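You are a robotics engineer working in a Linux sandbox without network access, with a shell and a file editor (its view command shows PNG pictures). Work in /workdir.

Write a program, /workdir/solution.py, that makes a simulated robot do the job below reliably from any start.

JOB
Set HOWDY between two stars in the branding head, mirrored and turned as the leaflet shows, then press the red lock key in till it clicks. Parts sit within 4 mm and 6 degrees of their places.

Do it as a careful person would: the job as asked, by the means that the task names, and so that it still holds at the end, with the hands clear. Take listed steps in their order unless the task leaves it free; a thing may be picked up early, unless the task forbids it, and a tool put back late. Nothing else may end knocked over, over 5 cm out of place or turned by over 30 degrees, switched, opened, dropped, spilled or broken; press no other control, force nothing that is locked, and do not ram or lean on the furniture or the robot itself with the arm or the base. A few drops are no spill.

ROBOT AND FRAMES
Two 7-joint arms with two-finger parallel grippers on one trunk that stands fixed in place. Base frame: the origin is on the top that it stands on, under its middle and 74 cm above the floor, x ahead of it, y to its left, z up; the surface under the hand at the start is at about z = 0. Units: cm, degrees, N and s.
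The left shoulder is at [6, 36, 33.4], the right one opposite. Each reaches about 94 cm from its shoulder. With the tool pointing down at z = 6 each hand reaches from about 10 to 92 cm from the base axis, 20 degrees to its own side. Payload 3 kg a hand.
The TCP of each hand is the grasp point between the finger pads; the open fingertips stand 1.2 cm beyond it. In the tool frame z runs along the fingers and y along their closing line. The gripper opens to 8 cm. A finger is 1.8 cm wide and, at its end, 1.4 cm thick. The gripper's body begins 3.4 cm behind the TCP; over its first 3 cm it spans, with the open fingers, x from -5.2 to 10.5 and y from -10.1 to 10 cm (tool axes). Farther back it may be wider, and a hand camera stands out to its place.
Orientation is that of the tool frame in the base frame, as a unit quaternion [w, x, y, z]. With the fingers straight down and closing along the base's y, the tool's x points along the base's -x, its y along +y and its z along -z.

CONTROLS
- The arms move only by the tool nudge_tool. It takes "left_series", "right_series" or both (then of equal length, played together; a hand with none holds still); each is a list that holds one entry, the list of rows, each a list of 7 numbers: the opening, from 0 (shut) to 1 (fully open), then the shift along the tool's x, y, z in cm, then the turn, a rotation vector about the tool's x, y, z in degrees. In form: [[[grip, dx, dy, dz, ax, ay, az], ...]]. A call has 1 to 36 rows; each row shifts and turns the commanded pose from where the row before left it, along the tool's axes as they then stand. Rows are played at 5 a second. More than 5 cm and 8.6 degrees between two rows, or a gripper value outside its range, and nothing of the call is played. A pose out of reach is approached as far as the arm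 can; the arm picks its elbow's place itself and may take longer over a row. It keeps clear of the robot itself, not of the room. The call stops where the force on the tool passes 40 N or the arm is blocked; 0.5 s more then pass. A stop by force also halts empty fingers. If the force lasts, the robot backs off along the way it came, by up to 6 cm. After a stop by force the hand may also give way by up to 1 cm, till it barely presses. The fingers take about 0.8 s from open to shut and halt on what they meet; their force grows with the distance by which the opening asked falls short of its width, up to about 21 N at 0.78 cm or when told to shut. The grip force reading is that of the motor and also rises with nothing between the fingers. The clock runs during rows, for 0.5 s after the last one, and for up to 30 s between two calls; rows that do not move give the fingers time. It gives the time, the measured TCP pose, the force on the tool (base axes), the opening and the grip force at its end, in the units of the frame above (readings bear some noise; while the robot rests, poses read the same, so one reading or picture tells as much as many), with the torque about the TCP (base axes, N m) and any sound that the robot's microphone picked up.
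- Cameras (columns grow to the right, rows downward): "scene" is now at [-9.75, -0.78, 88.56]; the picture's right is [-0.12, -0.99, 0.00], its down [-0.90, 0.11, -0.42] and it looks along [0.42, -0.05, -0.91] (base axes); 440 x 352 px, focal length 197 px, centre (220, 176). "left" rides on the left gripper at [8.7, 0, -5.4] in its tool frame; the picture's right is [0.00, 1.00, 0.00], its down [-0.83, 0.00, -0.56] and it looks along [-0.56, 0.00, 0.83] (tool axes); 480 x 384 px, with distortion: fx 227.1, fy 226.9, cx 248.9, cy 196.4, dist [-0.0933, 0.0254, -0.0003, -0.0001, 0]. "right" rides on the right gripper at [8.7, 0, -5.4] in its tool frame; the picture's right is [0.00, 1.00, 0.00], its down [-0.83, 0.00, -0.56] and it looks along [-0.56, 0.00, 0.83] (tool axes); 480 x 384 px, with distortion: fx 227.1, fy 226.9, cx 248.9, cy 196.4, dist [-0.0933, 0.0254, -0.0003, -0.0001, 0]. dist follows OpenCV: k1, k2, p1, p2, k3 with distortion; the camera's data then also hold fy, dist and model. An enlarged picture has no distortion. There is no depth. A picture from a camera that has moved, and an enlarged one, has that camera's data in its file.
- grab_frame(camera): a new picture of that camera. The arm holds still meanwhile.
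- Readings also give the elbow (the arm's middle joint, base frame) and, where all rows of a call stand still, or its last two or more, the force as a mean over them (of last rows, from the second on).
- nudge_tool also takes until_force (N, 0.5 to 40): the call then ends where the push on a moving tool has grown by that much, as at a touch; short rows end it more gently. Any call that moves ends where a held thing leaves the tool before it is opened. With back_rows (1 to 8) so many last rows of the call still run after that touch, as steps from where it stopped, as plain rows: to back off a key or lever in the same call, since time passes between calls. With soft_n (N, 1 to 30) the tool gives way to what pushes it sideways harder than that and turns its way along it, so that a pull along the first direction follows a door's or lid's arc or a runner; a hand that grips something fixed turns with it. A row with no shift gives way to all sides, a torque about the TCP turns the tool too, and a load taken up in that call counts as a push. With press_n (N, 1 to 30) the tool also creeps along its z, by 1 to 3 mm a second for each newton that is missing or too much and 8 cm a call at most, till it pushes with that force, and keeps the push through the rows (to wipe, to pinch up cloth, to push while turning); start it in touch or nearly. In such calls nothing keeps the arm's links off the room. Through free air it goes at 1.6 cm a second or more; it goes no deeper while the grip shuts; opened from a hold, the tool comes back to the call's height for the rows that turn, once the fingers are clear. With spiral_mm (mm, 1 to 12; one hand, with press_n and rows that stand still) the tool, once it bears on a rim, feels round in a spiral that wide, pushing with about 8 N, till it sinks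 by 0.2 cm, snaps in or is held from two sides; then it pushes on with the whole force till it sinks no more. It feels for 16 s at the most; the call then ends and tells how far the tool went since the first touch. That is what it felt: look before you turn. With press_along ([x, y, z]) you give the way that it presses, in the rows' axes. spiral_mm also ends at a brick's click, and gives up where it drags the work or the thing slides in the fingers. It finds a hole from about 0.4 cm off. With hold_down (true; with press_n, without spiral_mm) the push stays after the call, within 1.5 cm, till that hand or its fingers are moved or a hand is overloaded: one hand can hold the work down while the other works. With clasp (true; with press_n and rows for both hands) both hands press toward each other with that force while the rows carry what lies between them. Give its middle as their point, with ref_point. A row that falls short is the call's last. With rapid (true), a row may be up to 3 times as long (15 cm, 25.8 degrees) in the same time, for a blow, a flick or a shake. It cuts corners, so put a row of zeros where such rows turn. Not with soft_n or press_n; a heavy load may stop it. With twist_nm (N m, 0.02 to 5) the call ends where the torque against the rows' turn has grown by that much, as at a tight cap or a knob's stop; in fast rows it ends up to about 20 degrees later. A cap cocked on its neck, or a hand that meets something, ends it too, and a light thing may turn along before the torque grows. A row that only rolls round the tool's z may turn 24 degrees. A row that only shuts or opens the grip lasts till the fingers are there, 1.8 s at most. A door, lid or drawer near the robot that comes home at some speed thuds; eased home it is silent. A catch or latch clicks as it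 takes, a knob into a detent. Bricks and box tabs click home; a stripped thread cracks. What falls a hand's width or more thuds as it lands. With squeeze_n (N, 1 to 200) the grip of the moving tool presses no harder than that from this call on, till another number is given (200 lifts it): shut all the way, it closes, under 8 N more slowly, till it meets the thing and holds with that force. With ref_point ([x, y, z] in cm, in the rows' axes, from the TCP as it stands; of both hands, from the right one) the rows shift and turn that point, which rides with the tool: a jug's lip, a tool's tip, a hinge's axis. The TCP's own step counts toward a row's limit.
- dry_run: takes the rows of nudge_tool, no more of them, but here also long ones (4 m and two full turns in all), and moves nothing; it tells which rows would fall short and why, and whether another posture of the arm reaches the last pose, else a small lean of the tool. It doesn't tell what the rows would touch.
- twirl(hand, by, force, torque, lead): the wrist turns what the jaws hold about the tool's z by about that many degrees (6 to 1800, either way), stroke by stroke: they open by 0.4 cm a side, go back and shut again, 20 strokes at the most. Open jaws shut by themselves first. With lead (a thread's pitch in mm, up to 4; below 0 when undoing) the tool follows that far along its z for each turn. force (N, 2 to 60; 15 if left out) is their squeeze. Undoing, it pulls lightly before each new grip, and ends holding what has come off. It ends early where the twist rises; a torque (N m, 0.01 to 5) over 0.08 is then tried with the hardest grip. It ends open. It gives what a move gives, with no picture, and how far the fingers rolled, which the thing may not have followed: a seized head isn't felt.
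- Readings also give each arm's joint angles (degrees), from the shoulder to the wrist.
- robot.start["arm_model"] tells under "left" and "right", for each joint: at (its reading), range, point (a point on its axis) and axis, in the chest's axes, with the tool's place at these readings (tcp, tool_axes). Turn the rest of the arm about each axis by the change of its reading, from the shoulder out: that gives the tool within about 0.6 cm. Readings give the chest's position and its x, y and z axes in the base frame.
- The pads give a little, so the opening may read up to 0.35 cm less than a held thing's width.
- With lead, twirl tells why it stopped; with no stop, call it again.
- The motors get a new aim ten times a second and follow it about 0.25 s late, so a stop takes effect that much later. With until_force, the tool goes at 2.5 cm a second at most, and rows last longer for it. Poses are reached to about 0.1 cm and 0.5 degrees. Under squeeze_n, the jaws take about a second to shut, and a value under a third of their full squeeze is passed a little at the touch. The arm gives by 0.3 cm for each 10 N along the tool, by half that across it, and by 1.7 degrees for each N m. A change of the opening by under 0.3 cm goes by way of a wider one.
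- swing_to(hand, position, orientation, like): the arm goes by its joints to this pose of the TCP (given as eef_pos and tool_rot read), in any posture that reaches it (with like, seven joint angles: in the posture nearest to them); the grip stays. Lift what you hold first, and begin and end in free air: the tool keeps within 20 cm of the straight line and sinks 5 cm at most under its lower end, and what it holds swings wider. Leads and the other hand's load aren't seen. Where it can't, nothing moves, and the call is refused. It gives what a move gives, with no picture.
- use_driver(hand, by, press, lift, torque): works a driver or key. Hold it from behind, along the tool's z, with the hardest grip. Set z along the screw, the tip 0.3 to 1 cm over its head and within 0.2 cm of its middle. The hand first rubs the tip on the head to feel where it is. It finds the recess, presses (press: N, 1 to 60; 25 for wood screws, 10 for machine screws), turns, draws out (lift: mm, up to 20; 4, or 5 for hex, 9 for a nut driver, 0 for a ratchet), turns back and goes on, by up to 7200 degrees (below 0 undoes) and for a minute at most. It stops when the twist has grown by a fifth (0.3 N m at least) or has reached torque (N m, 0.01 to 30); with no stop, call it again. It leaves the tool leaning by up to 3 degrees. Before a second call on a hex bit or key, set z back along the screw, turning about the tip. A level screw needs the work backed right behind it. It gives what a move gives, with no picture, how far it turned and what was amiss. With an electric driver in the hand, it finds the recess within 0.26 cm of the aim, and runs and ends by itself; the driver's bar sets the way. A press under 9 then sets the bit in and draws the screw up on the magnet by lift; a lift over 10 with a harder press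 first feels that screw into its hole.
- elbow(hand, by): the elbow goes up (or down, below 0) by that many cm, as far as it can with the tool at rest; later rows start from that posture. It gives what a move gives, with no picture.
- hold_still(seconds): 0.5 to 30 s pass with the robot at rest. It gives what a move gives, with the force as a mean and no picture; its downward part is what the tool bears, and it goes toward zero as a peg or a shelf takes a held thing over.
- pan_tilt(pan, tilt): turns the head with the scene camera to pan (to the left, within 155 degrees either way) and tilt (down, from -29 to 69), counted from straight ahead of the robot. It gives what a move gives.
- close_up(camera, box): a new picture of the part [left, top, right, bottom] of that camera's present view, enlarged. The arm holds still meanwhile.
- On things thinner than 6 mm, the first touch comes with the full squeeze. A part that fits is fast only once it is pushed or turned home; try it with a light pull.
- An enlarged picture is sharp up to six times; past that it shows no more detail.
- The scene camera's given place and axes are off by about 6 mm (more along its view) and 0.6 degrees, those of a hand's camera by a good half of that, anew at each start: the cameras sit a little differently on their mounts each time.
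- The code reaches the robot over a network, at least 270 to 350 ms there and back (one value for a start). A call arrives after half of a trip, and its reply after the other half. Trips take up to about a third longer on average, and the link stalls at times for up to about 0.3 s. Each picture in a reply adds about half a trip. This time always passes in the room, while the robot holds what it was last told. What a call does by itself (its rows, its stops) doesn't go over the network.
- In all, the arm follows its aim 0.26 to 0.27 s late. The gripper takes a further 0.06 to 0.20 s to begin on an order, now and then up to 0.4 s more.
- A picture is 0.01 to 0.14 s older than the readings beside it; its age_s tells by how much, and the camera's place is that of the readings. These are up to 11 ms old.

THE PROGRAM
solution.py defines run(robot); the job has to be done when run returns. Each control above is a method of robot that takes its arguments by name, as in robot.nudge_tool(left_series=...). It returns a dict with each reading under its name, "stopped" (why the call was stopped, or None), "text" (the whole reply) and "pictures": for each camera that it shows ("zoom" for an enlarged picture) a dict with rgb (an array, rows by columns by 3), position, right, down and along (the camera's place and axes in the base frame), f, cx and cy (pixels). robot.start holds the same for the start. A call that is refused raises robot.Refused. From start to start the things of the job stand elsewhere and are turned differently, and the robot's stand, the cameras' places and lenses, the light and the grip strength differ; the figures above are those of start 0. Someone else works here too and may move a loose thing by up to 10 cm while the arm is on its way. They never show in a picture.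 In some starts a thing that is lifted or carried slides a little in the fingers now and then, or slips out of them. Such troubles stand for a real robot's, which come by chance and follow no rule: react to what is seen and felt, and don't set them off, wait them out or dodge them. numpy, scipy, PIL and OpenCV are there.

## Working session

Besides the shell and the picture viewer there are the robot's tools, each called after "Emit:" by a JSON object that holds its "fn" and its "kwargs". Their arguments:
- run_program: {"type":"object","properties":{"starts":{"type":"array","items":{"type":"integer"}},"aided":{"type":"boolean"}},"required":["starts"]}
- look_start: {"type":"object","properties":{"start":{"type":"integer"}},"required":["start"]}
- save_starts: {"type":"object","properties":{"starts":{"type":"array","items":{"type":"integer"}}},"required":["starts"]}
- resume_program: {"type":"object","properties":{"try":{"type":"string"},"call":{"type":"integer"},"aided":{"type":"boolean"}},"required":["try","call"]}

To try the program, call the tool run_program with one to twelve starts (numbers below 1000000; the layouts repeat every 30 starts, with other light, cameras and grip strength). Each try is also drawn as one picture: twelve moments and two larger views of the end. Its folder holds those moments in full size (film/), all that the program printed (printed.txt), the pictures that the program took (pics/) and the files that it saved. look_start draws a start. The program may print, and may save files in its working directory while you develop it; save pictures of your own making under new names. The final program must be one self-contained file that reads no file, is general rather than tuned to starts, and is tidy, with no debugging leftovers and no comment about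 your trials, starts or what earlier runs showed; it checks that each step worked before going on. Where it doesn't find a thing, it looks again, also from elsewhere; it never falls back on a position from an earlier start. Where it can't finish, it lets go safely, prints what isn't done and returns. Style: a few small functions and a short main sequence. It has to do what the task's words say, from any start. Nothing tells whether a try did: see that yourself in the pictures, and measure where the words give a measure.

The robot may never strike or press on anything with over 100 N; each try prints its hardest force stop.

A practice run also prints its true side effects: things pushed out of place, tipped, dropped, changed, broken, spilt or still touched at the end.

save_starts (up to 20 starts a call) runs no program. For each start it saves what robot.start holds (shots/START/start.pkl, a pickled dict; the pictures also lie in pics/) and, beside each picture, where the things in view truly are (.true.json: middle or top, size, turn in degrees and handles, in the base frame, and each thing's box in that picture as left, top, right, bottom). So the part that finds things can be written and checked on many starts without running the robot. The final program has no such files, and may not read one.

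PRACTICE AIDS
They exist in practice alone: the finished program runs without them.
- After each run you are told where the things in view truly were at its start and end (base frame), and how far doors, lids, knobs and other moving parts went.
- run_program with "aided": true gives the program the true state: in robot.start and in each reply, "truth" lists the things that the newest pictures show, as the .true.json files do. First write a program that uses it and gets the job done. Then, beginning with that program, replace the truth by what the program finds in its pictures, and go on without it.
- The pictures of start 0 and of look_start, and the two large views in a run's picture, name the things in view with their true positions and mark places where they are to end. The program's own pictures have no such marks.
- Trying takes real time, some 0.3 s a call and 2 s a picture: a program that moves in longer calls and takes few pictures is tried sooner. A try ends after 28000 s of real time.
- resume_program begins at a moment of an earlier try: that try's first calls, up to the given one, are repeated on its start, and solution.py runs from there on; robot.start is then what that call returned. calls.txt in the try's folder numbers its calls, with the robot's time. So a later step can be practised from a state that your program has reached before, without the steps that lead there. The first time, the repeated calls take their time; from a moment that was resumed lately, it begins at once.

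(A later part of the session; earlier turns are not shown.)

```bash
cd /workdir && cat p_things.py p_see.py p_fit.py
```

```text
# ---------------------------------------------------------------- the things of the job

ORDER = ('star', 'Y', 'D', 'W', 'O', 'H', 'star', 'key')
WIDTHS = dict(star=2.15, Y=1.45, D=1.6, W=2.4, O=1.9, H=1.75, A=2.05, E=1.3, L=1.2, key=1.4)
SYMMETRIC = ('O', 'H', 'key')
HEAD = np.array([18, 5.5, 2.5])
CHANNEL = np.array([15, 2.2, 0.9])
CORNERS = np.array([(1, 1), (-1, 1), (-1, -1), (1, -1)])
KEY_PLACE = 6.72
BOARD_TOP = 0.8
FLOORS = np.array([0, BOARD_TOP, HEAD[2] - CHANNEL[2], HEAD[2]])
LYING = [turn('x', 90), turn('y', 90), turn('x', -90), turn('y', -90)]
FACE_DOWN = turn('x', 180)
PLAY = 1.0
MAP_CORNER, MAP_SCALE, MAP_SHAPE = np.array([2, -66]), 4, (240, 528)


@dataclass(eq=False)
class Part:
    """A type or the key. Its frame is at its middle, with z to its face and y to the top of its letter."""
    kind: str
    frame: np.ndarray

    @property
    def size(self):
        return np.array([WIDTHS[self.kind], 2.0, 3.4 if self.kind == 'key' else 2.3])

    def span(self, direction):
        return np.abs(direction) @ self.size

    @property
    def middle(self):
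        return self.frame[:3, 3]

    @property
    def height(self):
        return self.span(self.frame[2, :3])

    def on(self, floor):
        """The same part, resting on a floor of that height."""
        return Part(self.kind, shift(z=floor + self.height / 2 - self.frame[2, 3]) @ self.frame)


class Bench:
    """What is known of the table. The head's frame is under its middle, with x to LOCK and y to the handle."""

    def __init__(self, robot):
        self.walls = [(shift(-2, 0, 50), (16, 14, 100))]
        self.arms = left, right = [Arm(robot, name, self.walls) for name in ('left', 'right')]
        left.other, right.other = right, left
        self.head, self.centre_line, self.loose, self.seated = None, None, [], []
        self.clutter = np.zeros(MAP_SHAPE)

    def slots(self, kind):
        """The frames in which a part of that kind is the next one in the row."""
        x = KEY_PLACE if kind == 'key' else sum(map(WIDTHS.get, self.seated)) + (WIDTHS[kind] - CHANNEL[0]) / 2
        slot = Part(kind, self.head @ shift(x)).on(HEAD[2] - CHANNEL[2]).frame
        return np.array([slot, slot @ turn('z', 180)] if kind in SYMMETRIC else [slot])

    def row(self):
        length = sum(map(WIDTHS.get, self.seated))
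        return self.head @ shift((length - CHANNEL[0]) / 2, 0, 2.7), (length, HEAD[1], 2.1)

    def handle(self):
        return self.head @ shift(0, 10.4, 1.35), (2.7, 15.2, 2.7)

    def low_boxes(self, but):
        """The head, its handle, the row of types in it and the loose parts, as frames and sizes."""
        boxes = [(self.head @ shift(z=HEAD[2] / 2), HEAD), self.handle()] + [self.row()] * bool(self.seated)
        return boxes + [(part.frame, part.size) for part in self.loose if part is not but]

    def may_hold_part(self, point):
        """Whether a point is clear of the tall things, the handle and the arms' feet."""
        gaps = [box_distance(point, *box) - 0.5 for box in (*self.walls, self.handle())]
        return min(gaps + [norm((point - arm.chain.points[0])[:2]) - 9 for arm in self.arms]) > 0

    def free_radius(self, points):
        """How far the table is bare round these points."""
        cells = np.clip((points[..., :2] - MAP_CORNER) * MAP_SCALE, 0, np.subtract(MAP_SHAPE, 1)).astype(int)
        return self.clutter[cells[..., 0], cells[..., 1]]

    def clutter_height(self, points):
        """On the job's own ground lie only its flat boards; beside it, other work may stand higher."""
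        return np.where(np.abs(points[..., 1] - self.centre_line) < 43, BOARD_TOP + 0.3, 3.3)

    def free_spots(self):
        """The middles of the largest bare pieces of table, each with its radius."""
        spots = lattice(range(18, 52), self.centre_line + np.arange(-50, 46), 0)
        radii = np.min([self.free_radius(spots)] + [box_distance(spots, *box) for box in self.walls]
                       + [box_distance(spots, *box) for box in self.low_boxes(None)], 0)
        found = []
        while radii.max() > 4 and len(found) < 8:
            best = radii.argmax()
            found.append((*spots[best, :2], radii[best]))
            radii[norm(spots - spots[best], axis=1) < 10] = 0
        return found


# ---------------------------------------------------------------- pictures

def given_frame(picture):
    frame = shift(*picture['position'])
    axes = np.column_stack([picture[axis] for axis in ('right', 'down', 'along')])
    frame[:3, :3] = Rotation.from_matrix(axes).as_matrix()
    return frame


def blur(image, pixels):
    return cv2.GaussianBlur(image, (0, 0), pixels)


def sample(image, pixels):
    return cv2.remap(image, pixels.astype(np.float32), None, cv2.INTER_LINEAR, borderMode=cv2.BORDER_REPLICATE)


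class View:
    """A picture with its camera's frame. Its tones are lightness, redness and yellowness on a log scale."""

    def __init__(self, picture, arm):
        self.picture, self.arm, self.given, self.focal = picture, arm, given_frame(picture), picture['f']
        self.centre = np.array([picture['cx'], picture['cy']]) - 0.5
        self.grey = picture['rgb'][..., :2].mean(2).astype(np.float32)
        red, green, blue = cv2.split(np.log(picture['rgb'].astype(np.float32) + 10))
        self.tones = cv2.merge([green, red - green, green - blue])
        self.fields = {}

    @property
    def frame(self):
        return self.given @ self.arm.correction

    @property
    def eye(self):
        return self.frame[:3, 3]

    def project(self, points):
        local = (points - self.eye) @ self.frame[:3, :3]
        return self.centre + self.focal * local[..., :2] / np.maximum(local[..., 2:], 0.1)

    def inset(self, points):
        """How many pixels the points lie inside the picture's border."""
        pixels = self.project(points)
        return np.minimum(pixels, self.grey.shape[::-1] - pixels).min(-1)

    def meet(self, pixel, height):
        """The point at that height which a pixel shows."""
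        ray = self.frame[:3, :3] @ [*(pixel - self.centre) / self.focal, 1]
        return self.eye + ray * (height - self.eye[2]) / ray[2]

    def scale(self, point):
        """Pixels to a cm at a point."""
        return self.focal / ((point - self.eye) @ self.frame[:3, 2])

    def flatten(self, plane, size, scale):
        """The lightness of a square of the plane's x and y, seen straight on; rows run along y."""
        steps = (np.arange(size) - (size - 1) / 2) / scale
        points = apply(plane, np.dstack([*np.meshgrid(steps, steps), np.zeros((size, size))]))
        return sample(blur(self.grey, 0.4 * self.scale(plane[:3, 3]) / scale), self.project(points))

    def edges(self, pixels):
        """The picture's edges, smeared so wide, as vectors at twice the angle of their normals."""
        if pixels not in self.fields:
            down, right = np.gradient(blur(self.tones * np.float32((1, 1.5, 1.5)), 1.1), axis=(0, 1))
            field = np.dstack([(right ** 2 - down ** 2).sum(2), (2 * right * down).sum(2)])
            strength = np.sqrt((right ** 2 + down ** 2).sum(2, keepdims=True)) + 1e-6
            self.fields[pixels] = blur(field / strength / (strength + 0.06), pixels) * float(np.hypot(1, pixels / 1.6))
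        return self.fields[pixels]


# ---------------------------------------------------------------- faces of the types

ROUND = np.column_stack([np.cos(np.linspace(0, 2 * np.pi, 41)), np.sin(np.linspace(0, 2 * np.pi, 41))])
TOP = 0.673
STROKES = dict(
    Y=[[(-0.463, TOP), (0, 0), (0.463, TOP)], [(0, 0), (0, -TOP)]],
    D=[[(0.539, TOP), *ROUND[10:31] * (0.654, TOP) + (0.115, 0), (0.539, -TOP), (0.539, TOP)]],
    W=[[(-0.938, TOP), (-0.47, -TOP), (0, 0.4), (0.47, -TOP), (0.938, TOP)]],
    O=[ROUND * (0.687, TOP)],
    H=[[(-0.614, TOP), (-0.614, -TOP)], [(0.614, TOP), (0.614, -TOP)], [(-0.614, 0), (0.614, 0)]],
    A=[[(-0.76, -TOP), (0, TOP), (0.76, -TOP)], [(-0.5, -0.22), (0.5, -0.22)]],
    E=[[(-0.39, TOP), (0.39, TOP), (0.39, -TOP), (-0.39, -TOP)], [(0.39, 0), (-0.23, 0)]],
    L=[[(0.339, TOP), (0.339, -TOP), (-0.339, -TOP)]],
    star=[])
STAR = ROUND[:40:4, ::-1] * np.tile([[0.928], [0.446]], (5, 1)) - (0, 0.087)
FACE_SIZE, FACE_SCALE = 37, 12


def draw_face(kind, angle=0, scale=120, size=370):
    """A type's face, turned by an angle: its letter and its whole area, each as a picture of 0 and 1."""
    def pixels(points):
        return np.round(np.array(points) @ turn('z', angle)[:2, :2].T * scale + (size - 1) / 2).astype(np.int32)

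    letter, area = np.zeros((2, size, size), np.float32)
    cv2.fillPoly(letter, [pixels(STAR)], float(kind == 'star'))
    cv2.polylines(letter, [pixels(stroke) for stroke in STROKES[kind]], False, 1, round(0.31 * scale))
    cv2.fillPoly(area, [pixels(CORNERS * (WIDTHS[kind] / 2 - 0.08, 0.92))], 1)
    return letter, area


@cache
def face_patterns(step):
    """For every kind and every so many degrees: the label, the letter's pattern and the face's area."""
    labels = list(product(STROKES, range(0, 360, step)))
    small = np.array([[cv2.resize(image, (FACE_SIZE, FACE_SIZE), interpolation=cv2.INTER_AREA)
                       for image in draw_face(*label)] for label in labels])
    areas = (small[:, 1] > 0.5).reshape(len(labels), -1).astype(np.float32)
    letters = np.array([blur(letter, 0.6).ravel() for letter in small[:, 0]])
    letters = (letters - (letters * areas).sum(1, keepdims=True) / areas.sum(1, keepdims=True)) * areas
    return labels, letters / norm(letters, axis=1, keepdims=True), areas


def read_face(view, plane, reach, step=10):
    """The type whose face lies in the plane within reach of its middle, and how well it matches."""
    labels, letters, areas = face_patterns(step)
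    slack = round(reach * FACE_SCALE)
    flat = view.flatten(plane, FACE_SIZE + 2 * slack, FACE_SCALE)
    patches = sliding_window_view(flat, (FACE_SIZE, FACE_SIZE)).reshape(-1, FACE_SIZE ** 2)
    count, sums = areas.sum(1), patches @ areas.T
    spread = patches ** 2 @ areas.T - sums ** 2 / count
    scores = patches @ letters.T / np.sqrt(spread + 0.02 * sums ** 2 / count + count)
    place, label = np.unravel_index(scores.argmax(), scores.shape)
    y, x = (np.array(divmod(place, 2 * slack + 1)) - slack) / FACE_SCALE
    kind, angle = labels[label]
    return Part(kind, plane @ shift(x, y, -1.12) @ turn('z', angle)), scores.max()



# ---------------------------------------------------------------- fitting shapes to pictures

FINE = (0.1, 0.05, 0.03)
KEY_LEVELS = [(-1.7, (0.3, 0.1)), (-1, 0), (1.48, 0), (1.7, 0.22)]


def solid_edges(size, levels):
    """The edges of a block that is inset so much at each height, as both ends and both faces' normals."""
    rings = np.array([np.c_[CORNERS * (size[:2] / 2 - inset), np.full(4, z)] for z, inset in levels])
    ahead, lid = np.roll(rings, -1, 1), np.tile((0, 0, 1), (1, 4, 1))
    sides = np.cross(ahead[:-1] - rings[:-1], rings[1:] - rings[:-1])
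    faces = np.vstack([-lid, sides, lid])
    edges = np.vstack([np.stack([rings, ahead, faces[:-1], faces[1:]], 2),
                       np.stack([rings[:-1], rings[1:], sides, np.roll(sides, 1, 1)], 2)])
    return list(edges.reshape(-1, 4, 3))


def flat_edges(corners, z):
    return [[(*a, z), (*b, z), (0, 0, 1), (0, 0, 1)] for a, b in zip(corners, np.roll(corners, 1, 0))]


@cache
def outline(kind):
    """The edges of a thing in short pieces: each with its middle, its extent and its two faces' normals."""
    if kind == 'head':
        edges = solid_edges(HEAD, [(0, 0), (HEAD[2], 0)]) + flat_edges(CORNERS * (7.58, 1.11), HEAD[2])
    elif kind == 'key':
        edges = solid_edges(Part(kind, UPRIGHT).size, KEY_LEVELS)
    else:
        edges = solid_edges(Part(kind, UPRIGHT).size, [(-1.15, 0), (1, 0)])
        letter = draw_face(kind)[0].astype(np.uint8)
        for line in cv2.findContours(letter, cv2.RETR_LIST, cv2.CHAIN_APPROX_NONE)[0]:
            edges += flat_edges((cv2.approxPolyDP(line, 2.5, True)[:, 0] - (len(letter) - 1) / 2) / 120, 1.15)
    pieces = []
    for start, end, *normals in np.array(edges):
        count = int(np.ceil(norm(end - start) / (0.6 if kind == 'head' else 0.3)))
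        pieces += [(start + (end - start) * (k + 0.5) / count, (end - start) / count, *normals) for k in range(count)]
    return np.array(pieces)


def edge_scorer(view, pieces, frame, smear):
    """A function that tells how well a thing's edges lie on the picture's, for many frames near the given one."""
    facing = (pieces[:, 2:] * (apply(inv(frame), [view.eye]) - pieces[:, 0])[:, None]).sum(2).max(1) > 0
    points, extents = np.swapaxes(pieces[facing & (view.inset(apply(frame, pieces[:, 0])) > 3), :2], 0, 1)
    along = (view.project(apply(frame, points + extents)) - view.project(apply(frame, points))) @ (1, 1j)
    doubled = -along ** 2 / (np.abs(along) * np.abs(along).sum() + 1e-9)
    weights = np.column_stack([doubled.real, doubled.imag]).ravel()
    field = view.edges(np.clip(round(smear * view.scale(frame[:3, 3])), 1, 30))

    def score(frames):
        if len(points) < 8:
            return np.zeros(len(frames))
        return sample(field, view.project(apply(frames, points))).reshape(len(frames), -1) @ weights
    return score


def fit(views, pieces, place, spread, smears=(0.2, *FINE), count=160):
    """The numbers for which place(numbers, view) lays a thing's edges best on the pictures', and each one's score."""
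    spread = np.array(spread, float)
    trials = RANDOM.normal(size=(count, len(spread)))
    mean = np.zeros((1, len(spread)))
    for smear in smears:
        scorers = [(edge_scorer(view, pieces, place(mean * spread, view)[0], smear), view) for view in views]
        for _ in range(len(spread)):
            scores = np.mean([score(place(trials * spread, view)) for score, view in scorers], 0)
            best = trials[np.argsort(0.004 * (trials ** 2).sum(1) - scores)[:count // 7]]
            mean = best.mean(0, keepdims=True)
            scatter = 1.5 * np.cov(best.T) + (smear / 4) ** 2 * np.eye(len(spread))
            trials = RANDOM.multivariate_normal(mean[0], scatter, count)
    return mean * spread, np.array([score(place(mean * spread, view))[0] for score, view in scorers])


def fit_frame(views, pieces, frame, spread, axes=UPRIGHT, **options):
    """A thing's frame, searched for by shifts and turns of about that spread in those axes, and its score."""
    pivot = shift(*frame[:3, 3] - axes[:3, 3]) @ axes
    free = np.eye(6)[np.nonzero(spread)]

    def place(numbers, _=None):
        return pivot @ motion(numbers @ free) @ inv(pivot) @ frame

    numbers, scores = fit(views, pieces, place, free @ spread, **options)
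    return place(numbers)[0], scores.mean()


def best_fit(views, guesses):
    """Of several guesses at a part, the one that fits the pictures best, set on its floor, and its score."""
    def refined(parts, *spread, seen=views, **options):
        fits = [(part.kind, *fit_frame(seen, outline(part.kind), part.frame, spread, **options)) for part in parts]
        return [(Part(kind, frame), score) for kind, frame, score in sorted(fits, key=lambda found: -found[2])]

    if len(guesses) > 12:
        guesses = [part for part, _ in refined(guesses, 0.5, 0.5, 0.3, 0, 0, 8, smears=(0.25, 0.12), count=70)[:6]]
    part, _ = refined(guesses, 0.3, 0.3, 0.3, 0, 0, 4)[0]
    floor = FLOORS[np.abs(part.middle[2] - part.height / 2 - FLOORS).argmin()]
    part, _ = refined([part.on(floor)], 0.15, 0.15, 0, 0, 0, 1.5, smears=FINE)[0]
    return part, np.mean([refined([part], 0.05, 0.05, 0, 0, 0, 0, seen=[view], smears=FINE)[0][1] for view in views])


def look_alikes(part):
    """The part, and the part turned so that its letter looks the same on another body."""
    angles = dict(star=range(0, 360, 72), O=(0, 90)).get(part.kind, [0])
    middle = shift(y=-0.087 * (part.kind == 'star'))
    return [Part(part.kind, part.frame @ middle @ turn('z', angle) @ inv(middle)) for angle in angles]


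def readings(view, point):
    """The types whose faces a picture may show near a point, on top or on a side, and how well they match."""
    found = [read_face(view, shift(*point[:2], point[2] + 1.1), 1.4)]
    for yaw in bearing(view.eye - point) + np.arange(-48, 49, 12):
        part, match = read_face(view, shift(*point) @ turn('z', yaw) @ turn('y', 90) @ shift(z=1.1), 1.4, 90)
        middle = view.meet(view.project(part.middle), part.height / 2 + 0.3)
        found.append((Part(part.kind, shift(*middle - part.middle) @ part.frame), match))
    return found


def any_way_round(kind, point, attitudes):
    return [Part(kind, shift(*point) @ turn('z', yaw) @ attitude).on(0.3)
            for attitude in attitudes for yaw in range(0, 360, 20)]
```

```bash
cd /workdir && cat p_survey.py p_plan.py
```

```text
# ---------------------------------------------------------------- survey of the table

def map_cells(height):
    return np.dstack([*np.indices(MAP_SHAPE) / MAP_SCALE + MAP_CORNER[:, None, None], np.full(MAP_SHAPE, height)])


def mosaic(views, images, height):
    """A map of the table at a height, each cell from the picture that has it nearest to its middle."""
    cells = map_cells(height)
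    insets = np.array([view.inset(cells) for view in views])
    layers = np.array([sample(image, view.project(cells)) for view, image in zip(views, images)])
    return layers[(insets.argmax(0), *np.indices(MAP_SHAPE))] * (insets.max(0) > 0)[..., None]


def find_shape(tones, patches, angles):
    """The frame on a map at which rectangles (x, y, length, width, weights of the tones) fit best."""
    best, half = (-np.inf, None), 26 * MAP_SCALE
    padded = cv2.copyMakeBorder(tones, half, half, half, half, cv2.BORDER_CONSTANT)
    for angle in angles:
        pattern = np.zeros((2 * half + 1, 2 * half + 1, 3), np.float32)
        for x, y, length, width, weights in patches:
            corners = ((x, y) + CORNERS * (length, width) / 2) @ turn('z', angle)[:2, :2].T
            cv2.fillPoly(pattern, [np.round(corners[:, ::-1] * MAP_SCALE + half).astype(np.int32)], weights)
        scores = cv2.matchTemplate(padded, pattern, cv2.TM_CCORR) / np.abs(pattern).sum()
        cell = np.unravel_index(scores.argmax(), scores.shape)
        if scores.max() > best[0]:
            best = scores.max(), shift(*MAP_CORNER + np.divide(cell, MAP_SCALE)) @ turn('z', angle)
    return best[1]


def level_tones(view):
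    return blur(view.tones, 1.2) - np.median(view.tones[::4, ::4], (0, 1))


def find_head(views):
    """The head is a dark block with a red handle."""
    tones = np.clip(mosaic(views, map(level_tones, views), HEAD[2]), np.float32((-0.1, -0.4, -0.4)), 0.4)
    shape = [(0, 0, 20.4, 8, (0, 1, 1)), (0, 0, *HEAD[:2], (-1, -0.6, -0.6)), (0, 13.2, 2.4, 9, (0, 2, 0))]
    rough = find_shape(tones, shape, range(0, 360, 15))
    return find_shape(tones, shape, bearing(rough[:, 0]) + np.arange(-8, 9, 2))


def find_leaflet(views):
    """The middle of the front edge of the leaflet, which is pale and stands at the back."""
    tones = np.clip(mosaic(views, map(level_tones, views), 0), -0.5, 0.5)
    tones[:(42 - MAP_CORNER[0]) * MAP_SCALE] = 0
    shape = [(0, 0.3, 48, 3.6, (-0.5, 1, 0)), (0, 1.1, 42, 2, (0.5, -1, 0))]
    return find_shape(tones, shape, range(-106, -73, 2))


def larger_than(mask, area):
    """The connected pieces of a map that cover more than so many square cm."""
    pieces, _ = label(mask)
    return mask & (np.bincount(pieces.ravel()) > area * MAP_SCALE ** 2)[pieces]


def bare_table(views):
    """A map of how far each cell is from any sharp edge, with boards and the like filled in."""
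    slopes = np.full(MAP_SHAPE, -1.0)
    for view in views:
        smooth = blur(view.tones, 1.6) * np.float32((1, 2.5, 1.5))
        slope = cv2.dilate(np.hypot(*np.gradient(smooth, axis=(0, 1))).max(2), np.ones((3, 3)))
        cells = map_cells(BOARD_TOP)
        slopes = np.maximum(slopes, np.where(view.inset(cells) > 0, sample(slope, view.project(cells)), -1))
    taken = larger_than((slopes > 0.05) | (slopes < 0), 2.5)
    table = larger_than(distance_transform_edt(~taken) > MAP_SCALE, 300)
    return distance_transform_edt(np.pad(table, 1))[1:-1, 1:-1] / MAP_SCALE + table


def spots(view):
    """Points at which something of a type's size stands out, each with its excess of the three tones."""
    middle = view.meet(np.array(view.grey.shape[::-1]) / 2, 2)
    scale = view.scale(middle)
    coded = np.clip(128 + 60 * level_tones(view), 0, 255).astype(np.uint8)
    excess = (coded.astype(np.float32) - cv2.medianBlur(coded, round(3 * scale) * 2 + 1)) / 60
    odd = blur(norm(excess * np.float32((0.6, 1.5, 1.5)), axis=2), 0.55 * scale)
    peaks = np.argwhere((odd == cv2.dilate(odd, np.ones((round(2 * scale),) * 2))) & (odd > 0.16))
    excess = blur(excess, 0.45 * scale)
    return [(view.meet(peak[::-1], 2), excess[tuple(peak)]) for peak in peaks]


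# ---------------------------------------------------------------- planning

PAD = lattice(np.linspace(-0.8, 0.8, 7), 0, np.linspace(-0.4, 1.15, 7))
LEANS = (0, 12, -12, 25, -25, -32, 38, -38, 44, 50, 56)


@dataclass
class Way:
    """One carry: the arm, the tool's frame in the part's, the part's goal, the postures above both ends."""
    cost: float
    arm: Arm
    grip: np.ndarray
    goal: np.ndarray
    above_start: np.ndarray
    above_goal: np.ndarray


def fingers(opening):
    """Points on the edges of both fingers, in the tool's frame."""
    one = np.vstack([lattice((-0.9, 0, 0.9), (0, 0.7, 1.4), (FINGERTIP, 0)), lattice((-1, 1), 2.7, -2)])
    one[:, 1] += opening / 2
    return np.vstack([one, one * (1, -1, 1)])


def grips(part, frame, skews):
    """Grips across opposite sides of the part lying at a frame, in the part's frame, and their costs."""
    found, rise = [], part.span(frame[2, :3]) / 2
    for axis, skew, flip in product(np.argsort(np.abs(frame[2, :3]))[:2], skews, (0, 180)):
        yaw = np.degrees(np.arctan2(-frame[0, axis], frame[1, axis]))
        level = inv(frame) @ shift(*frame[:3, 3]) @ turn('z', yaw + flip + skew)
        aside = max(0.4, part.span(level[:3, 0]) / 2 - 0.8)
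        for lean, offset, depth in product(LEANS, (0, aside, -aside), (1.05, 1.5)):
            tip = shift(offset, 0, rise - depth + 0.9 * abs(np.sin(np.radians(lean))))
            grip = level @ tip @ tool_axes(0, lean) @ shift(z=-FINGERTIP)
            cover = np.mean(box_distance(apply(grip, PAD) * (1, 1, 1.07), UPRIGHT, part.size) < 0)
            if cover > 0.3:
                found.append((abs(lean) / 50 + abs(skew) / 10 + abs(offset) / 4 + 1 - cover, grip))
    return np.array([grip for _, grip in found]), np.array([cost for cost, _ in found])


def hand_room(bench, part, frames, held):
    """How far the opened hand, in these grips on the part at these frames, keeps from all that lies low."""
    tools = frames @ held
    tips = apply(tools, np.array([fingers(part.span(grip[:3, 1]) + PLAY) for grip in held]))
    body = apply(tools, HAND)
    points = np.hstack([tips, body])
    under = frames[..., 2, 3] - part.span(frames[..., 2, :3]) / 2
    gaps = [tips[..., 2] - np.reshape(under, (-1, 1)), body[..., 2] - 0.2,
            np.maximum(bench.free_radius(body) - 1, body[..., 2] - bench.clutter_height(body))]
    gaps += [box_distance(points, *box) for box in bench.low_boxes(part)]
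    return np.hstack(gaps).min(1)


def one_of_each(tools):
    """The index of the first of all tool frames that share their axes and about their place."""
    keys = np.hstack([np.round(tools[:, :3, :3] * 20).reshape(-1, 9), np.round(tools[:, :2, 3] / 4)])
    return np.sort(np.unique(keys, axis=0, return_index=True)[1])


def ways(bench, part, frame, held, costs, goals, goal_costs):
    """The carries that bring the part from a frame to one of the goals in one of the grips, easiest first."""
    costs = costs + strain(hand_room(bench, part, frame, held), 0.12, 0.4)
    to, by = np.nonzero(((goals[:, None] @ held)[..., 2, 2] < -0.55) & np.isfinite(costs))
    if not len(to):
        return []
    costs = goal_costs[to] + costs[by] + strain(hand_room(bench, part, goals[to], held[by]), 0.12, 0.4)
    order = np.argsort(costs)[:np.isfinite(costs).sum()]
    order = order[one_of_each((goals[to] @ held[by])[order])] if len(order) else order
    found = []
    for arm in bench.arms if len(order) else []:
        used, use = np.unique(by[order], return_inverse=True)
        starts, start_costs = arm.postures(frame @ held[used], HOVER)
        sums = costs[order] + start_costs[use] + 0.4 * arm.parked
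        best = np.argsort(sums)[:min(150, np.isfinite(sums).sum())]
        if len(best):
            pick = order[best]
            ends, end_costs = arm.postures(goals[to[pick]] @ held[by[pick]], HOVER, 3 if len(best) < 50 else 1)
            found += [Way(cost, arm, held[by[k]], goals[to[k]], start, end) for cost, k, start, end
                      in zip(sums[best] + end_costs, pick, starts[use[best]], ends) if np.isfinite(cost)]
    return sorted(found, key=lambda way: way.cost)


def resting_places(bench, part, frame, attitudes):
    """Frames in which the part can be let go on the bare table, and their costs. It may tip the last bit."""
    frames, costs, tip = [], [], 4 if part.kind == 'key' else 8
    for (x, y, radius), attitude, yaw in product(bench.free_spots(), attitudes, range(0, 360, 45)):
        tipped = attitude @ motion([0, 0, 0, *tip * np.cross(frame[2, :3], attitude[2, :3])])
        frames.append(Part(part.kind, shift(x, y) @ turn('z', yaw) @ tipped).on(0).frame)
        costs.append(strain(radius, 0, 12) * 3)
    return np.array(frames), np.array(costs)


def settled(part, frame):
    """The frame in which the part comes to rest when it is let go on the table at a frame."""
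    up = frame[2, :3]
    return Part(part.kind, frame @ motion([0, 0, 0, *np.degrees(np.cross(np.round(up), up))])).on(0).frame


def plan(bench, part, frame, carries, limit):
    """The first of so many carries that end in the part's slot and each cost less than the limit, or None."""
    if carries == 1:
        held, costs = grips(part, frame, [0])
        costs[(np.abs(held[:, 1, 1]) < 0.9) | (held[:, 2, 2] > -0.88)] = np.inf
        goals = bench.slots(part.kind)
        goal_costs = np.zeros(len(goals))
    else:
        attitude = {2: [UPRIGHT], 3: LYING, 4: [FACE_DOWN]}[carries]
        same = abs(frame[2, 2] - attitude[0][2, 2]) < 0.5
        held, costs = grips(part, frame, (0, 20, -20, 40, -40) if same else [0])
        goals, goal_costs = resting_places(bench, part, frame, attitude)
    tried, most = set(), limit + 1.5 * (carries > 1)
    for way in ways(bench, part, frame, held[costs < most], costs[costs < most], goals, goal_costs):
        if way.cost < most and len(tried) < 10 and way.goal.tobytes() not in tried:
            tried.add(way.goal.tobytes())
            if carries == 1 or plan(bench, part, settled(part, way.goal), carries - 1, limit):
                return way
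    return None


def next_carry(bench, part):
    """The next carry toward the slot, and whether it is the last. Easy carries go before few carries."""
    fewest = 2 - round(part.frame[2, 2])
    for limit, carries in product((3.5, 5, np.inf), (fewest, fewest + 1)):
        if way := plan(bench, part, part.frame, carries, limit):
            return way, carries == 1
    raise Setback(f'the {part.kind} is out of reach')
```

```bash
cd /workdir && cat p_look.py p_job.py
```

```text
# ---------------------------------------------------------------- looking about

SURE = 0.7
CAMERA_TILT = 34


def in_sight(bench, eyes, point):
    """Whether neither an arm's foot nor a tall thing stands between each eye and the point."""
    lines = np.linspace(eyes, point, 12)[:-1]
    gaps = [box_distance(lines, *box) for box in bench.walls]
    for arm in bench.arms:
        gaps += [norm(lines - ball, axis=2) - radius for ball, radius in zip(arm.chain.balls(arm.home[None])[0, :6], RADII)]
    return np.min(gaps, (0, 1)) > 0


def aim_camera(bench, arms, point, yaws, tilt, distances):
    """Bring a camera to the easiest of these views of a point. Gives its arm and yaw, or None."""
    choices, options = lattice(yaws, distances), []
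    for arm in arms:
        tools = np.array([shift(*point) @ tool_axes(yaw, CAMERA_TILT - tilt) @ shift(*-apply(arm.mount, [(0, 0, far)])[0])
                          for yaw, far in choices])
        postures, costs = arm.postures(tools)
        costs += choices[:, 1] / 15 + 1.5 * arm.parked
        costs[~in_sight(bench, (tools @ arm.mount)[:, :3, 3], point)] = np.inf
        options += [(cost, arm, yaw, posture) for cost, (yaw, _), posture in zip(costs, choices, postures)]
    for cost, arm, yaw, posture in sorted(options, key=lambda option: option[0])[:3]:
        with suppress(Setback):
            if np.isfinite(cost):
                arm.swing(posture)
                return arm, yaw
    return None


def overview(bench):
    """Pictures of the whole table from high above, from slightly other places each time."""
    bench.walls[1:] = [(shift(70, 0, 13), (56, 200, 26))]
    views, aside = [], RANDOM.uniform(-3, 3)
    for arm in sorted(bench.arms, key=lambda arm: arm.parked):
        for y in np.array([48, 24, 0]) * arm.side + aside:
            tool = shift(36, y, 42) @ tool_axes(0, 28) @ shift(*-arm.mount[:3, 3])
            postures, costs = arm.postures(tool[None])
            if np.isfinite(costs[0]):
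                arm.swing(postures[0])
                arm.set_grip(8)
                views += [arm.look((x, y, 1), 35) for x in (20, 43)]
    return views


def calibrate(bench, arm):
    """Find how the camera truly sits on the hand, and where the head is, from several views of the head."""
    middle, along, views = (bench.head @ shift(z=HEAD[2]))[:3, 3], bearing(bench.head[:, 0]), []
    for yaw, tilt, far in ((0, 35, 19), (45, 10, 38), (90, 20, 24), (135, 25, 32), (180, 35, 19)):
        if aim_camera(bench, [arm], middle, along + yaw + np.array([-10, 0, 10]), tilt, [far, far + 4]):
            views.append(arm.look(middle, 22))

    def place(numbers, view):
        moved = motion(numbers[:, 6:] @ np.eye(6)[[0, 1, 5]])
        return view.frame @ inv(motion(numbers[:, :6])) @ inv(view.frame) @ bench.head @ moved

    spread = (0.3, 0.3, 0.6, 0.4, 0.4, 0.4, 0.5, 0.5, 2)
    numbers, scores = fit(views, outline('head'), place, spread, smears=(0.4, 0.2, *FINE), count=300)
    if len(views) < 3 or scores.min() < 0.5:
        raise Setback(f'the {arm.name} camera did not see the head where it was expected')
    bench.head = bench.head @ motion(numbers[0, 6:] @ np.eye(6)[[0, 1, 5]])
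    arm.correction, arm.calibrated = arm.correction @ motion(numbers[0, :6]), True


def walk_round(bench, point):
    """Slanting close pictures of a point from one side after the other."""
    yaws = np.arange(0, 360, 30)
    while len(yaws) and (aimed := aim_camera(bench, bench.arms, point, yaws, 40, (20, 28, 40, 55))):
        arm, yaw = aimed
        yaws = yaws[np.abs((yaws - yaw + 180) % 360 - 180) > 50]
        yield arm.look(point, 8)


def guesses_at(views, point, kinds, hint):
    """Lists of guesses at what the pictures show at a point, the likeliest list first."""
    if hint:
        yield look_alikes(hint)
    if 'key' in kinds:
        yield any_way_round('key', point, [UPRIGHT, FACE_DOWN, *LYING[:2]])
    else:
        read = sorted((found for view in views for found in readings(view, point)), key=lambda found: -found[1])
        yield look_alikes(best_fit(views, [part for part, _ in read[:8]])[0])


def inspect(bench, point, kinds, hint=None):
    """The part near a point, or None. One whose face shows from no side is taken for one of these kinds."""
    views = []
    for view in walk_round(bench, point):
        views.append(view)
        for guesses in guesses_at(views, point, kinds, hint) if len(views) > 1 else []:
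            part, score = best_fit(views, guesses)
            if score > SURE:
                return part
    hidden = [part for kind in set(kinds) for part in any_way_round(kind, point, [FACE_DOWN, *LYING[:2]])]
    part, score = best_fit(views, hidden) if len(views) > 1 else (None, 0)
    return part if score > SURE else None


def is_seated(views, kind, slot):
    """Whether the pictures show the top of such a part in that slot."""
    pieces = outline(kind)
    frame, score = fit_frame(views, pieces[pieces[:, 0, 2] > 0.9], slot, (0.15, 0.1, 0.15, 0, 0, 2))
    way, twist = gap(slot, frame)
    return score > 0.5 and norm(way[:2]) < 0.35 and abs(way[2]) < 0.5 and norm(twist) < 5


def head_in(views, head, spread):
    """The head's frame as the pictures show it near the given one."""
    head, score = fit_frame(views, outline('head'), head, (spread, spread, 0, 0, 0, 4 * spread))
    if score < 0.45:
        raise Setback('the head is not where it was')
    return head


def check_row(bench):
    """Look at the head from two sides, and count the parts that sit in their slots."""
    middle, views = (bench.head @ shift(z=HEAD[2]))[:3, 3], []
    for yaws in ((60, 90, 120), (-20, 0, 20, 160, 180, 200)):
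        if aimed := aim_camera(bench, bench.arms, middle, bearing(bench.head[:, 0]) + np.array(yaws), 20, [26, 32]):
            views.append(aimed[0].look(middle, 21))
    bench.head, bench.seated = head_in(views, bench.head, 0.4), []
    for kind in ORDER:
        if not is_seated(views, kind, bench.slots(kind)[0]):
            break
        bench.seated.append(kind)


def missing(bench):
    kinds = list(ORDER[len(bench.seated):])
    for part in bench.loose:
        if part.kind in kinds:
            kinds.remove(part.kind)
    return kinds


def is_new(bench, point, apart):
    row = [bench.row()] if bench.seated else []
    return all(norm((part.middle - point)[:2]) > apart for part in bench.loose) and all(box_distance(point, *box) > 0.3 for box in row)


def list_parts(bench, views):
    """Read the standing types in the overview, then look closely at red and brassy spots till all is found."""
    found = [(point, excess, *read_face(view, shift(*point[:2], 2.7), 1.6)) for view in views
             for point, excess in spots(view) if bench.may_hold_part(point)]
    bench.loose, tried = [], []
    for *_, part, match in sorted(found, key=lambda spot: -spot[3]):
        if match > 0.84 and is_new(bench, part.middle, 1.6):
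            bench.loose.append(part)
    for wanted, weights, least in (({'key'}, (0, 1, 0), 0.4), (set(STROKES), (0, -1, 1), 0.06)):
        def promise(spot):
            return spot[1] @ weights - 0.4 * (abs(spot[0][1] - bench.centre_line) > 45)

        for point, *_ in sorted((spot for spot in found if spot[1] @ weights > least), key=promise, reverse=True)[:12]:
            kinds = [kind for kind in missing(bench) if kind in wanted]
            if kinds and is_new(bench, point, 2.4) and all(norm(point - other) > 2 for other in tried):
                tried.append(point)
                part = inspect(bench, point - (0, 0, 0.6), kinds)
                if part and is_new(bench, part.middle, 1.3):
                    bench.loose.append(part)


def survey(bench):
    """Find the head, the leaflet, the bare table, the parts already set and those still loose."""
    views = overview(bench)
    first_time = bench.head is None
    bench.head, bench.clutter = find_head(views), bare_table(views)
    if first_time:
        bench.centre_line = bench.head[1, 3]
    bench.walls[1:] = [(find_leaflet(views) @ turn('x', -27) @ shift(0, 5, 15), (46, 14, 34))]
    bench.walls += [(shift(50, bench.centre_line + side, 13), (40, 40, 26)) for side in (-80, 80)]
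    for arm in sorted(bench.arms, key=lambda arm: arm.parked):
        if not arm.calibrated:
            calibrate(bench, arm)
    if not first_time:
        check_row(bench)
    list_parts(bench, views)


# ---------------------------------------------------------------- handling

def relocate(part, view, spread):
    """Correct a resting part's frame from a close picture."""
    frame, score = fit_frame([view], outline(part.kind), part.frame, (spread, spread, 0, 0, 0, 10 * spread))
    if score < 0.55:
        raise Setback(f'the {part.kind} is not where it was')
    part.frame = frame


def holds(arm):
    return arm.opening == 0 and arm.read('gripper_width') > 0.8


def take(part, way):
    """Home in on the part by sight, grip it and lift it."""
    arm, width = way.arm, part.size[np.abs(way.grip[:3, 1]).argmax()]
    arm.swing(way.above_start)
    arm.set_grip(part.span(way.grip[:3, 1]) + PLAY)
    for spread, height in ((0.25, 3), (0.12, 1.5)):
        relocate(part, arm.look(part.middle, 7), spread)
        arm.settle(shift(z=height) @ part.frame @ way.grip, 0.1)
    arm.settle(part.frame @ way.grip, 0.1, step=0.4)
    if not -0.45 < arm.set_grip(0) - width < 0.2:
        arm.set_grip(arm.read('gripper_width') + PLAY)
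        raise Setback(f'the fingers did not close on the {part.kind} as they should')
    arm.rise(HOVER)


def put_down(arm, tool):
    """Lower what the hand holds till it touches, near that frame of the tool, and let go."""
    if not holds(arm):
        raise Setback('the part slipped out of the fingers')
    if arm.move(shift(z=2.5) @ tool, until_force=4):
        arm.move(shift(z=-0.5) @ tool, 0.2, until_force=2.5)
    arm.release()


def in_hand(arm, part, grip):
    """The tool's frame in that of the part which it holds, as a picture shows it."""
    if not holds(arm):
        raise Setback(f'the {part.kind} slipped out of the fingers')
    tool = arm.tcp
    expected = tool @ inv(grip)
    views = [arm.look(expected[:3, 3], 6)]
    for spread in (1, 3):
        frame, score = fit_frame(views, outline(part.kind), expected, spread * np.array([0.15, 0.08, 0.15, 0, 3, 0]), tool)
        if score > 0.55:
            return inv(frame) @ tool
    raise Setback(f'the {part.kind} does not sit in the fingers as it should')


def enter(arm, part, grip, entry):
    """Line the part up over the channel and lower it in."""
    for aside in (0, 0.07, -0.07, 0.14, -0.14):
        for _ in range(2):
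            grip = in_hand(arm, part, grip)
            arm.settle(entry @ shift(0, aside, 2.8) @ grip)
        arm.move(entry @ shift(0, aside, 0.15) @ grip, 0.2, until_force=8)
        if (arm.tcp @ inv(grip))[2, 3] - entry[2, 3] < 0.45:
            return
        arm.rise(2)
    raise Setback(f'the {part.kind} does not go into the channel')


def seen_from_above(bench, arm, frame):
    """A frame that belongs to the head, as the camera of the hand above it shows it."""
    under = (arm.tcp @ arm.mount)[:3, 3] * (1, 1, 0) + (0, 0, HEAD[2])
    view = arm.look(0.4 * under + 0.6 * frame[:3, 3], 19)
    return head_in([view], bench.head, 0.1) @ inv(bench.head) @ frame


def seat(bench, part, way):
    """Set the held part into the channel, slide it against the row and see that it sits there."""
    arm, slot = way.arm, seen_from_above(bench, way.arm, way.goal)
    spare = bench.head[:3, 0] * 0.6 * (part.kind != 'key')
    enter(arm, part, way.grip, shift(*spare) @ slot)
    if spare.any():
        arm.move(shift(*-1.7 * spare) @ arm.tcp, 0.06, until_force=2.5)
    arm.release()
    if not is_seated([arm.look(slot[:3, 3], 7)], part.kind, slot):
        raise Setback(f'the {part.kind} does not sit in its slot')


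def carry(bench, part, way, last):
    """Bring the part to its slot or to a stop on the way there; put it back if that fails."""
    take(part, way)
    try:
        way.arm.swing(way.above_goal)
        if last:
            seat(bench, part, way)
        else:
            put_down(way.arm, way.goal @ way.grip)
            part.frame = settled(part, way.goal)
    except Setback:
        if holds(way.arm):
            way.arm.rise_to(way.goal[2, 3] + HOVER)
            way.arm.swing(way.above_start)
            put_down(way.arm, part.frame @ way.grip)
        raise


def set_next(bench):
    """Set the next part of the row; one that lies badly is first stood up or moved to a better place."""
    kind = ORDER[len(bench.seated)]
    part = next((part for part in bench.loose if part.kind == kind), None)
    for _ in range(6):
        seen = part and inspect(bench, part.middle, [kind], part)
        if not seen or seen.kind != kind:
            raise Setback(f'the {kind} was not found')
        part.frame = seen.frame
        way, last = next_carry(bench, part)
        carry(bench, part, way, last)
        if last:
            bench.loose.remove(part)
            bench.seated.append(kind)
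            return
    raise Setback(f'the {kind} could not be stood up')


def lock(bench):
    """Press on the key with the shut fingertips, harder and harder, till it clicks."""
    check_row(bench)
    if len(bench.seated) < len(ORDER):
        raise Setback('the row is not complete')
    top = bench.slots('key')[0] @ shift(z=1.7)
    tools = np.array([top @ tool_axes(yaw) @ shift(z=-FINGERTIP) for yaw in range(0, 360, 90)])
    options = [(cost + arm.parked, arm, posture, tool) for arm in bench.arms
               for posture, cost, tool in zip(*arm.postures(tools, HOVER), tools)]
    _, arm, posture, tool = min(options, key=lambda option: option[0])
    arm.swing(posture)
    arm.set_grip(0)
    tool = seen_from_above(bench, arm, tool)
    arm.settle(shift(z=0.8) @ tool)
    for force in (8, 8, 10):
        arm.move(shift(z=-1.5) @ tool, 0.1, until_force=force)
        if clicked(bench):
            break
    arm.rise(HOVER)
    if not clicked(bench):
        raise Setback('the key did not click')


def clicked(bench):
    return any(word in arm.sounds for arm in bench.arms for word in ('snap', 'click'))


def clear_hands(bench):
    """Let go, lift both hands out of the work and park them."""
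    for arm in bench.arms:
        if not arm.parked:
            arm.rise_to(37 if bench.head is None else 14)
    for arm in sorted(bench.arms, key=lambda arm: -arm.side * arm.tcp[1, 3]):
        if not arm.parked:
            arm.swing(arm.home)


def run(robot):
    bench = Bench(robot)
    for _ in range(12):
        try:
            clear_hands(bench)
            survey(bench)
            while len(bench.seated) < len(ORDER):
                set_next(bench)
            lock(bench)
            break
        except Setback as setback:
            print('Looking again, since', setback)
    clear_hands(bench)
    print('Done.' if clicked(bench) else f'Not done: {ORDER[len(bench.seated):]} not set, key not locked.')
```

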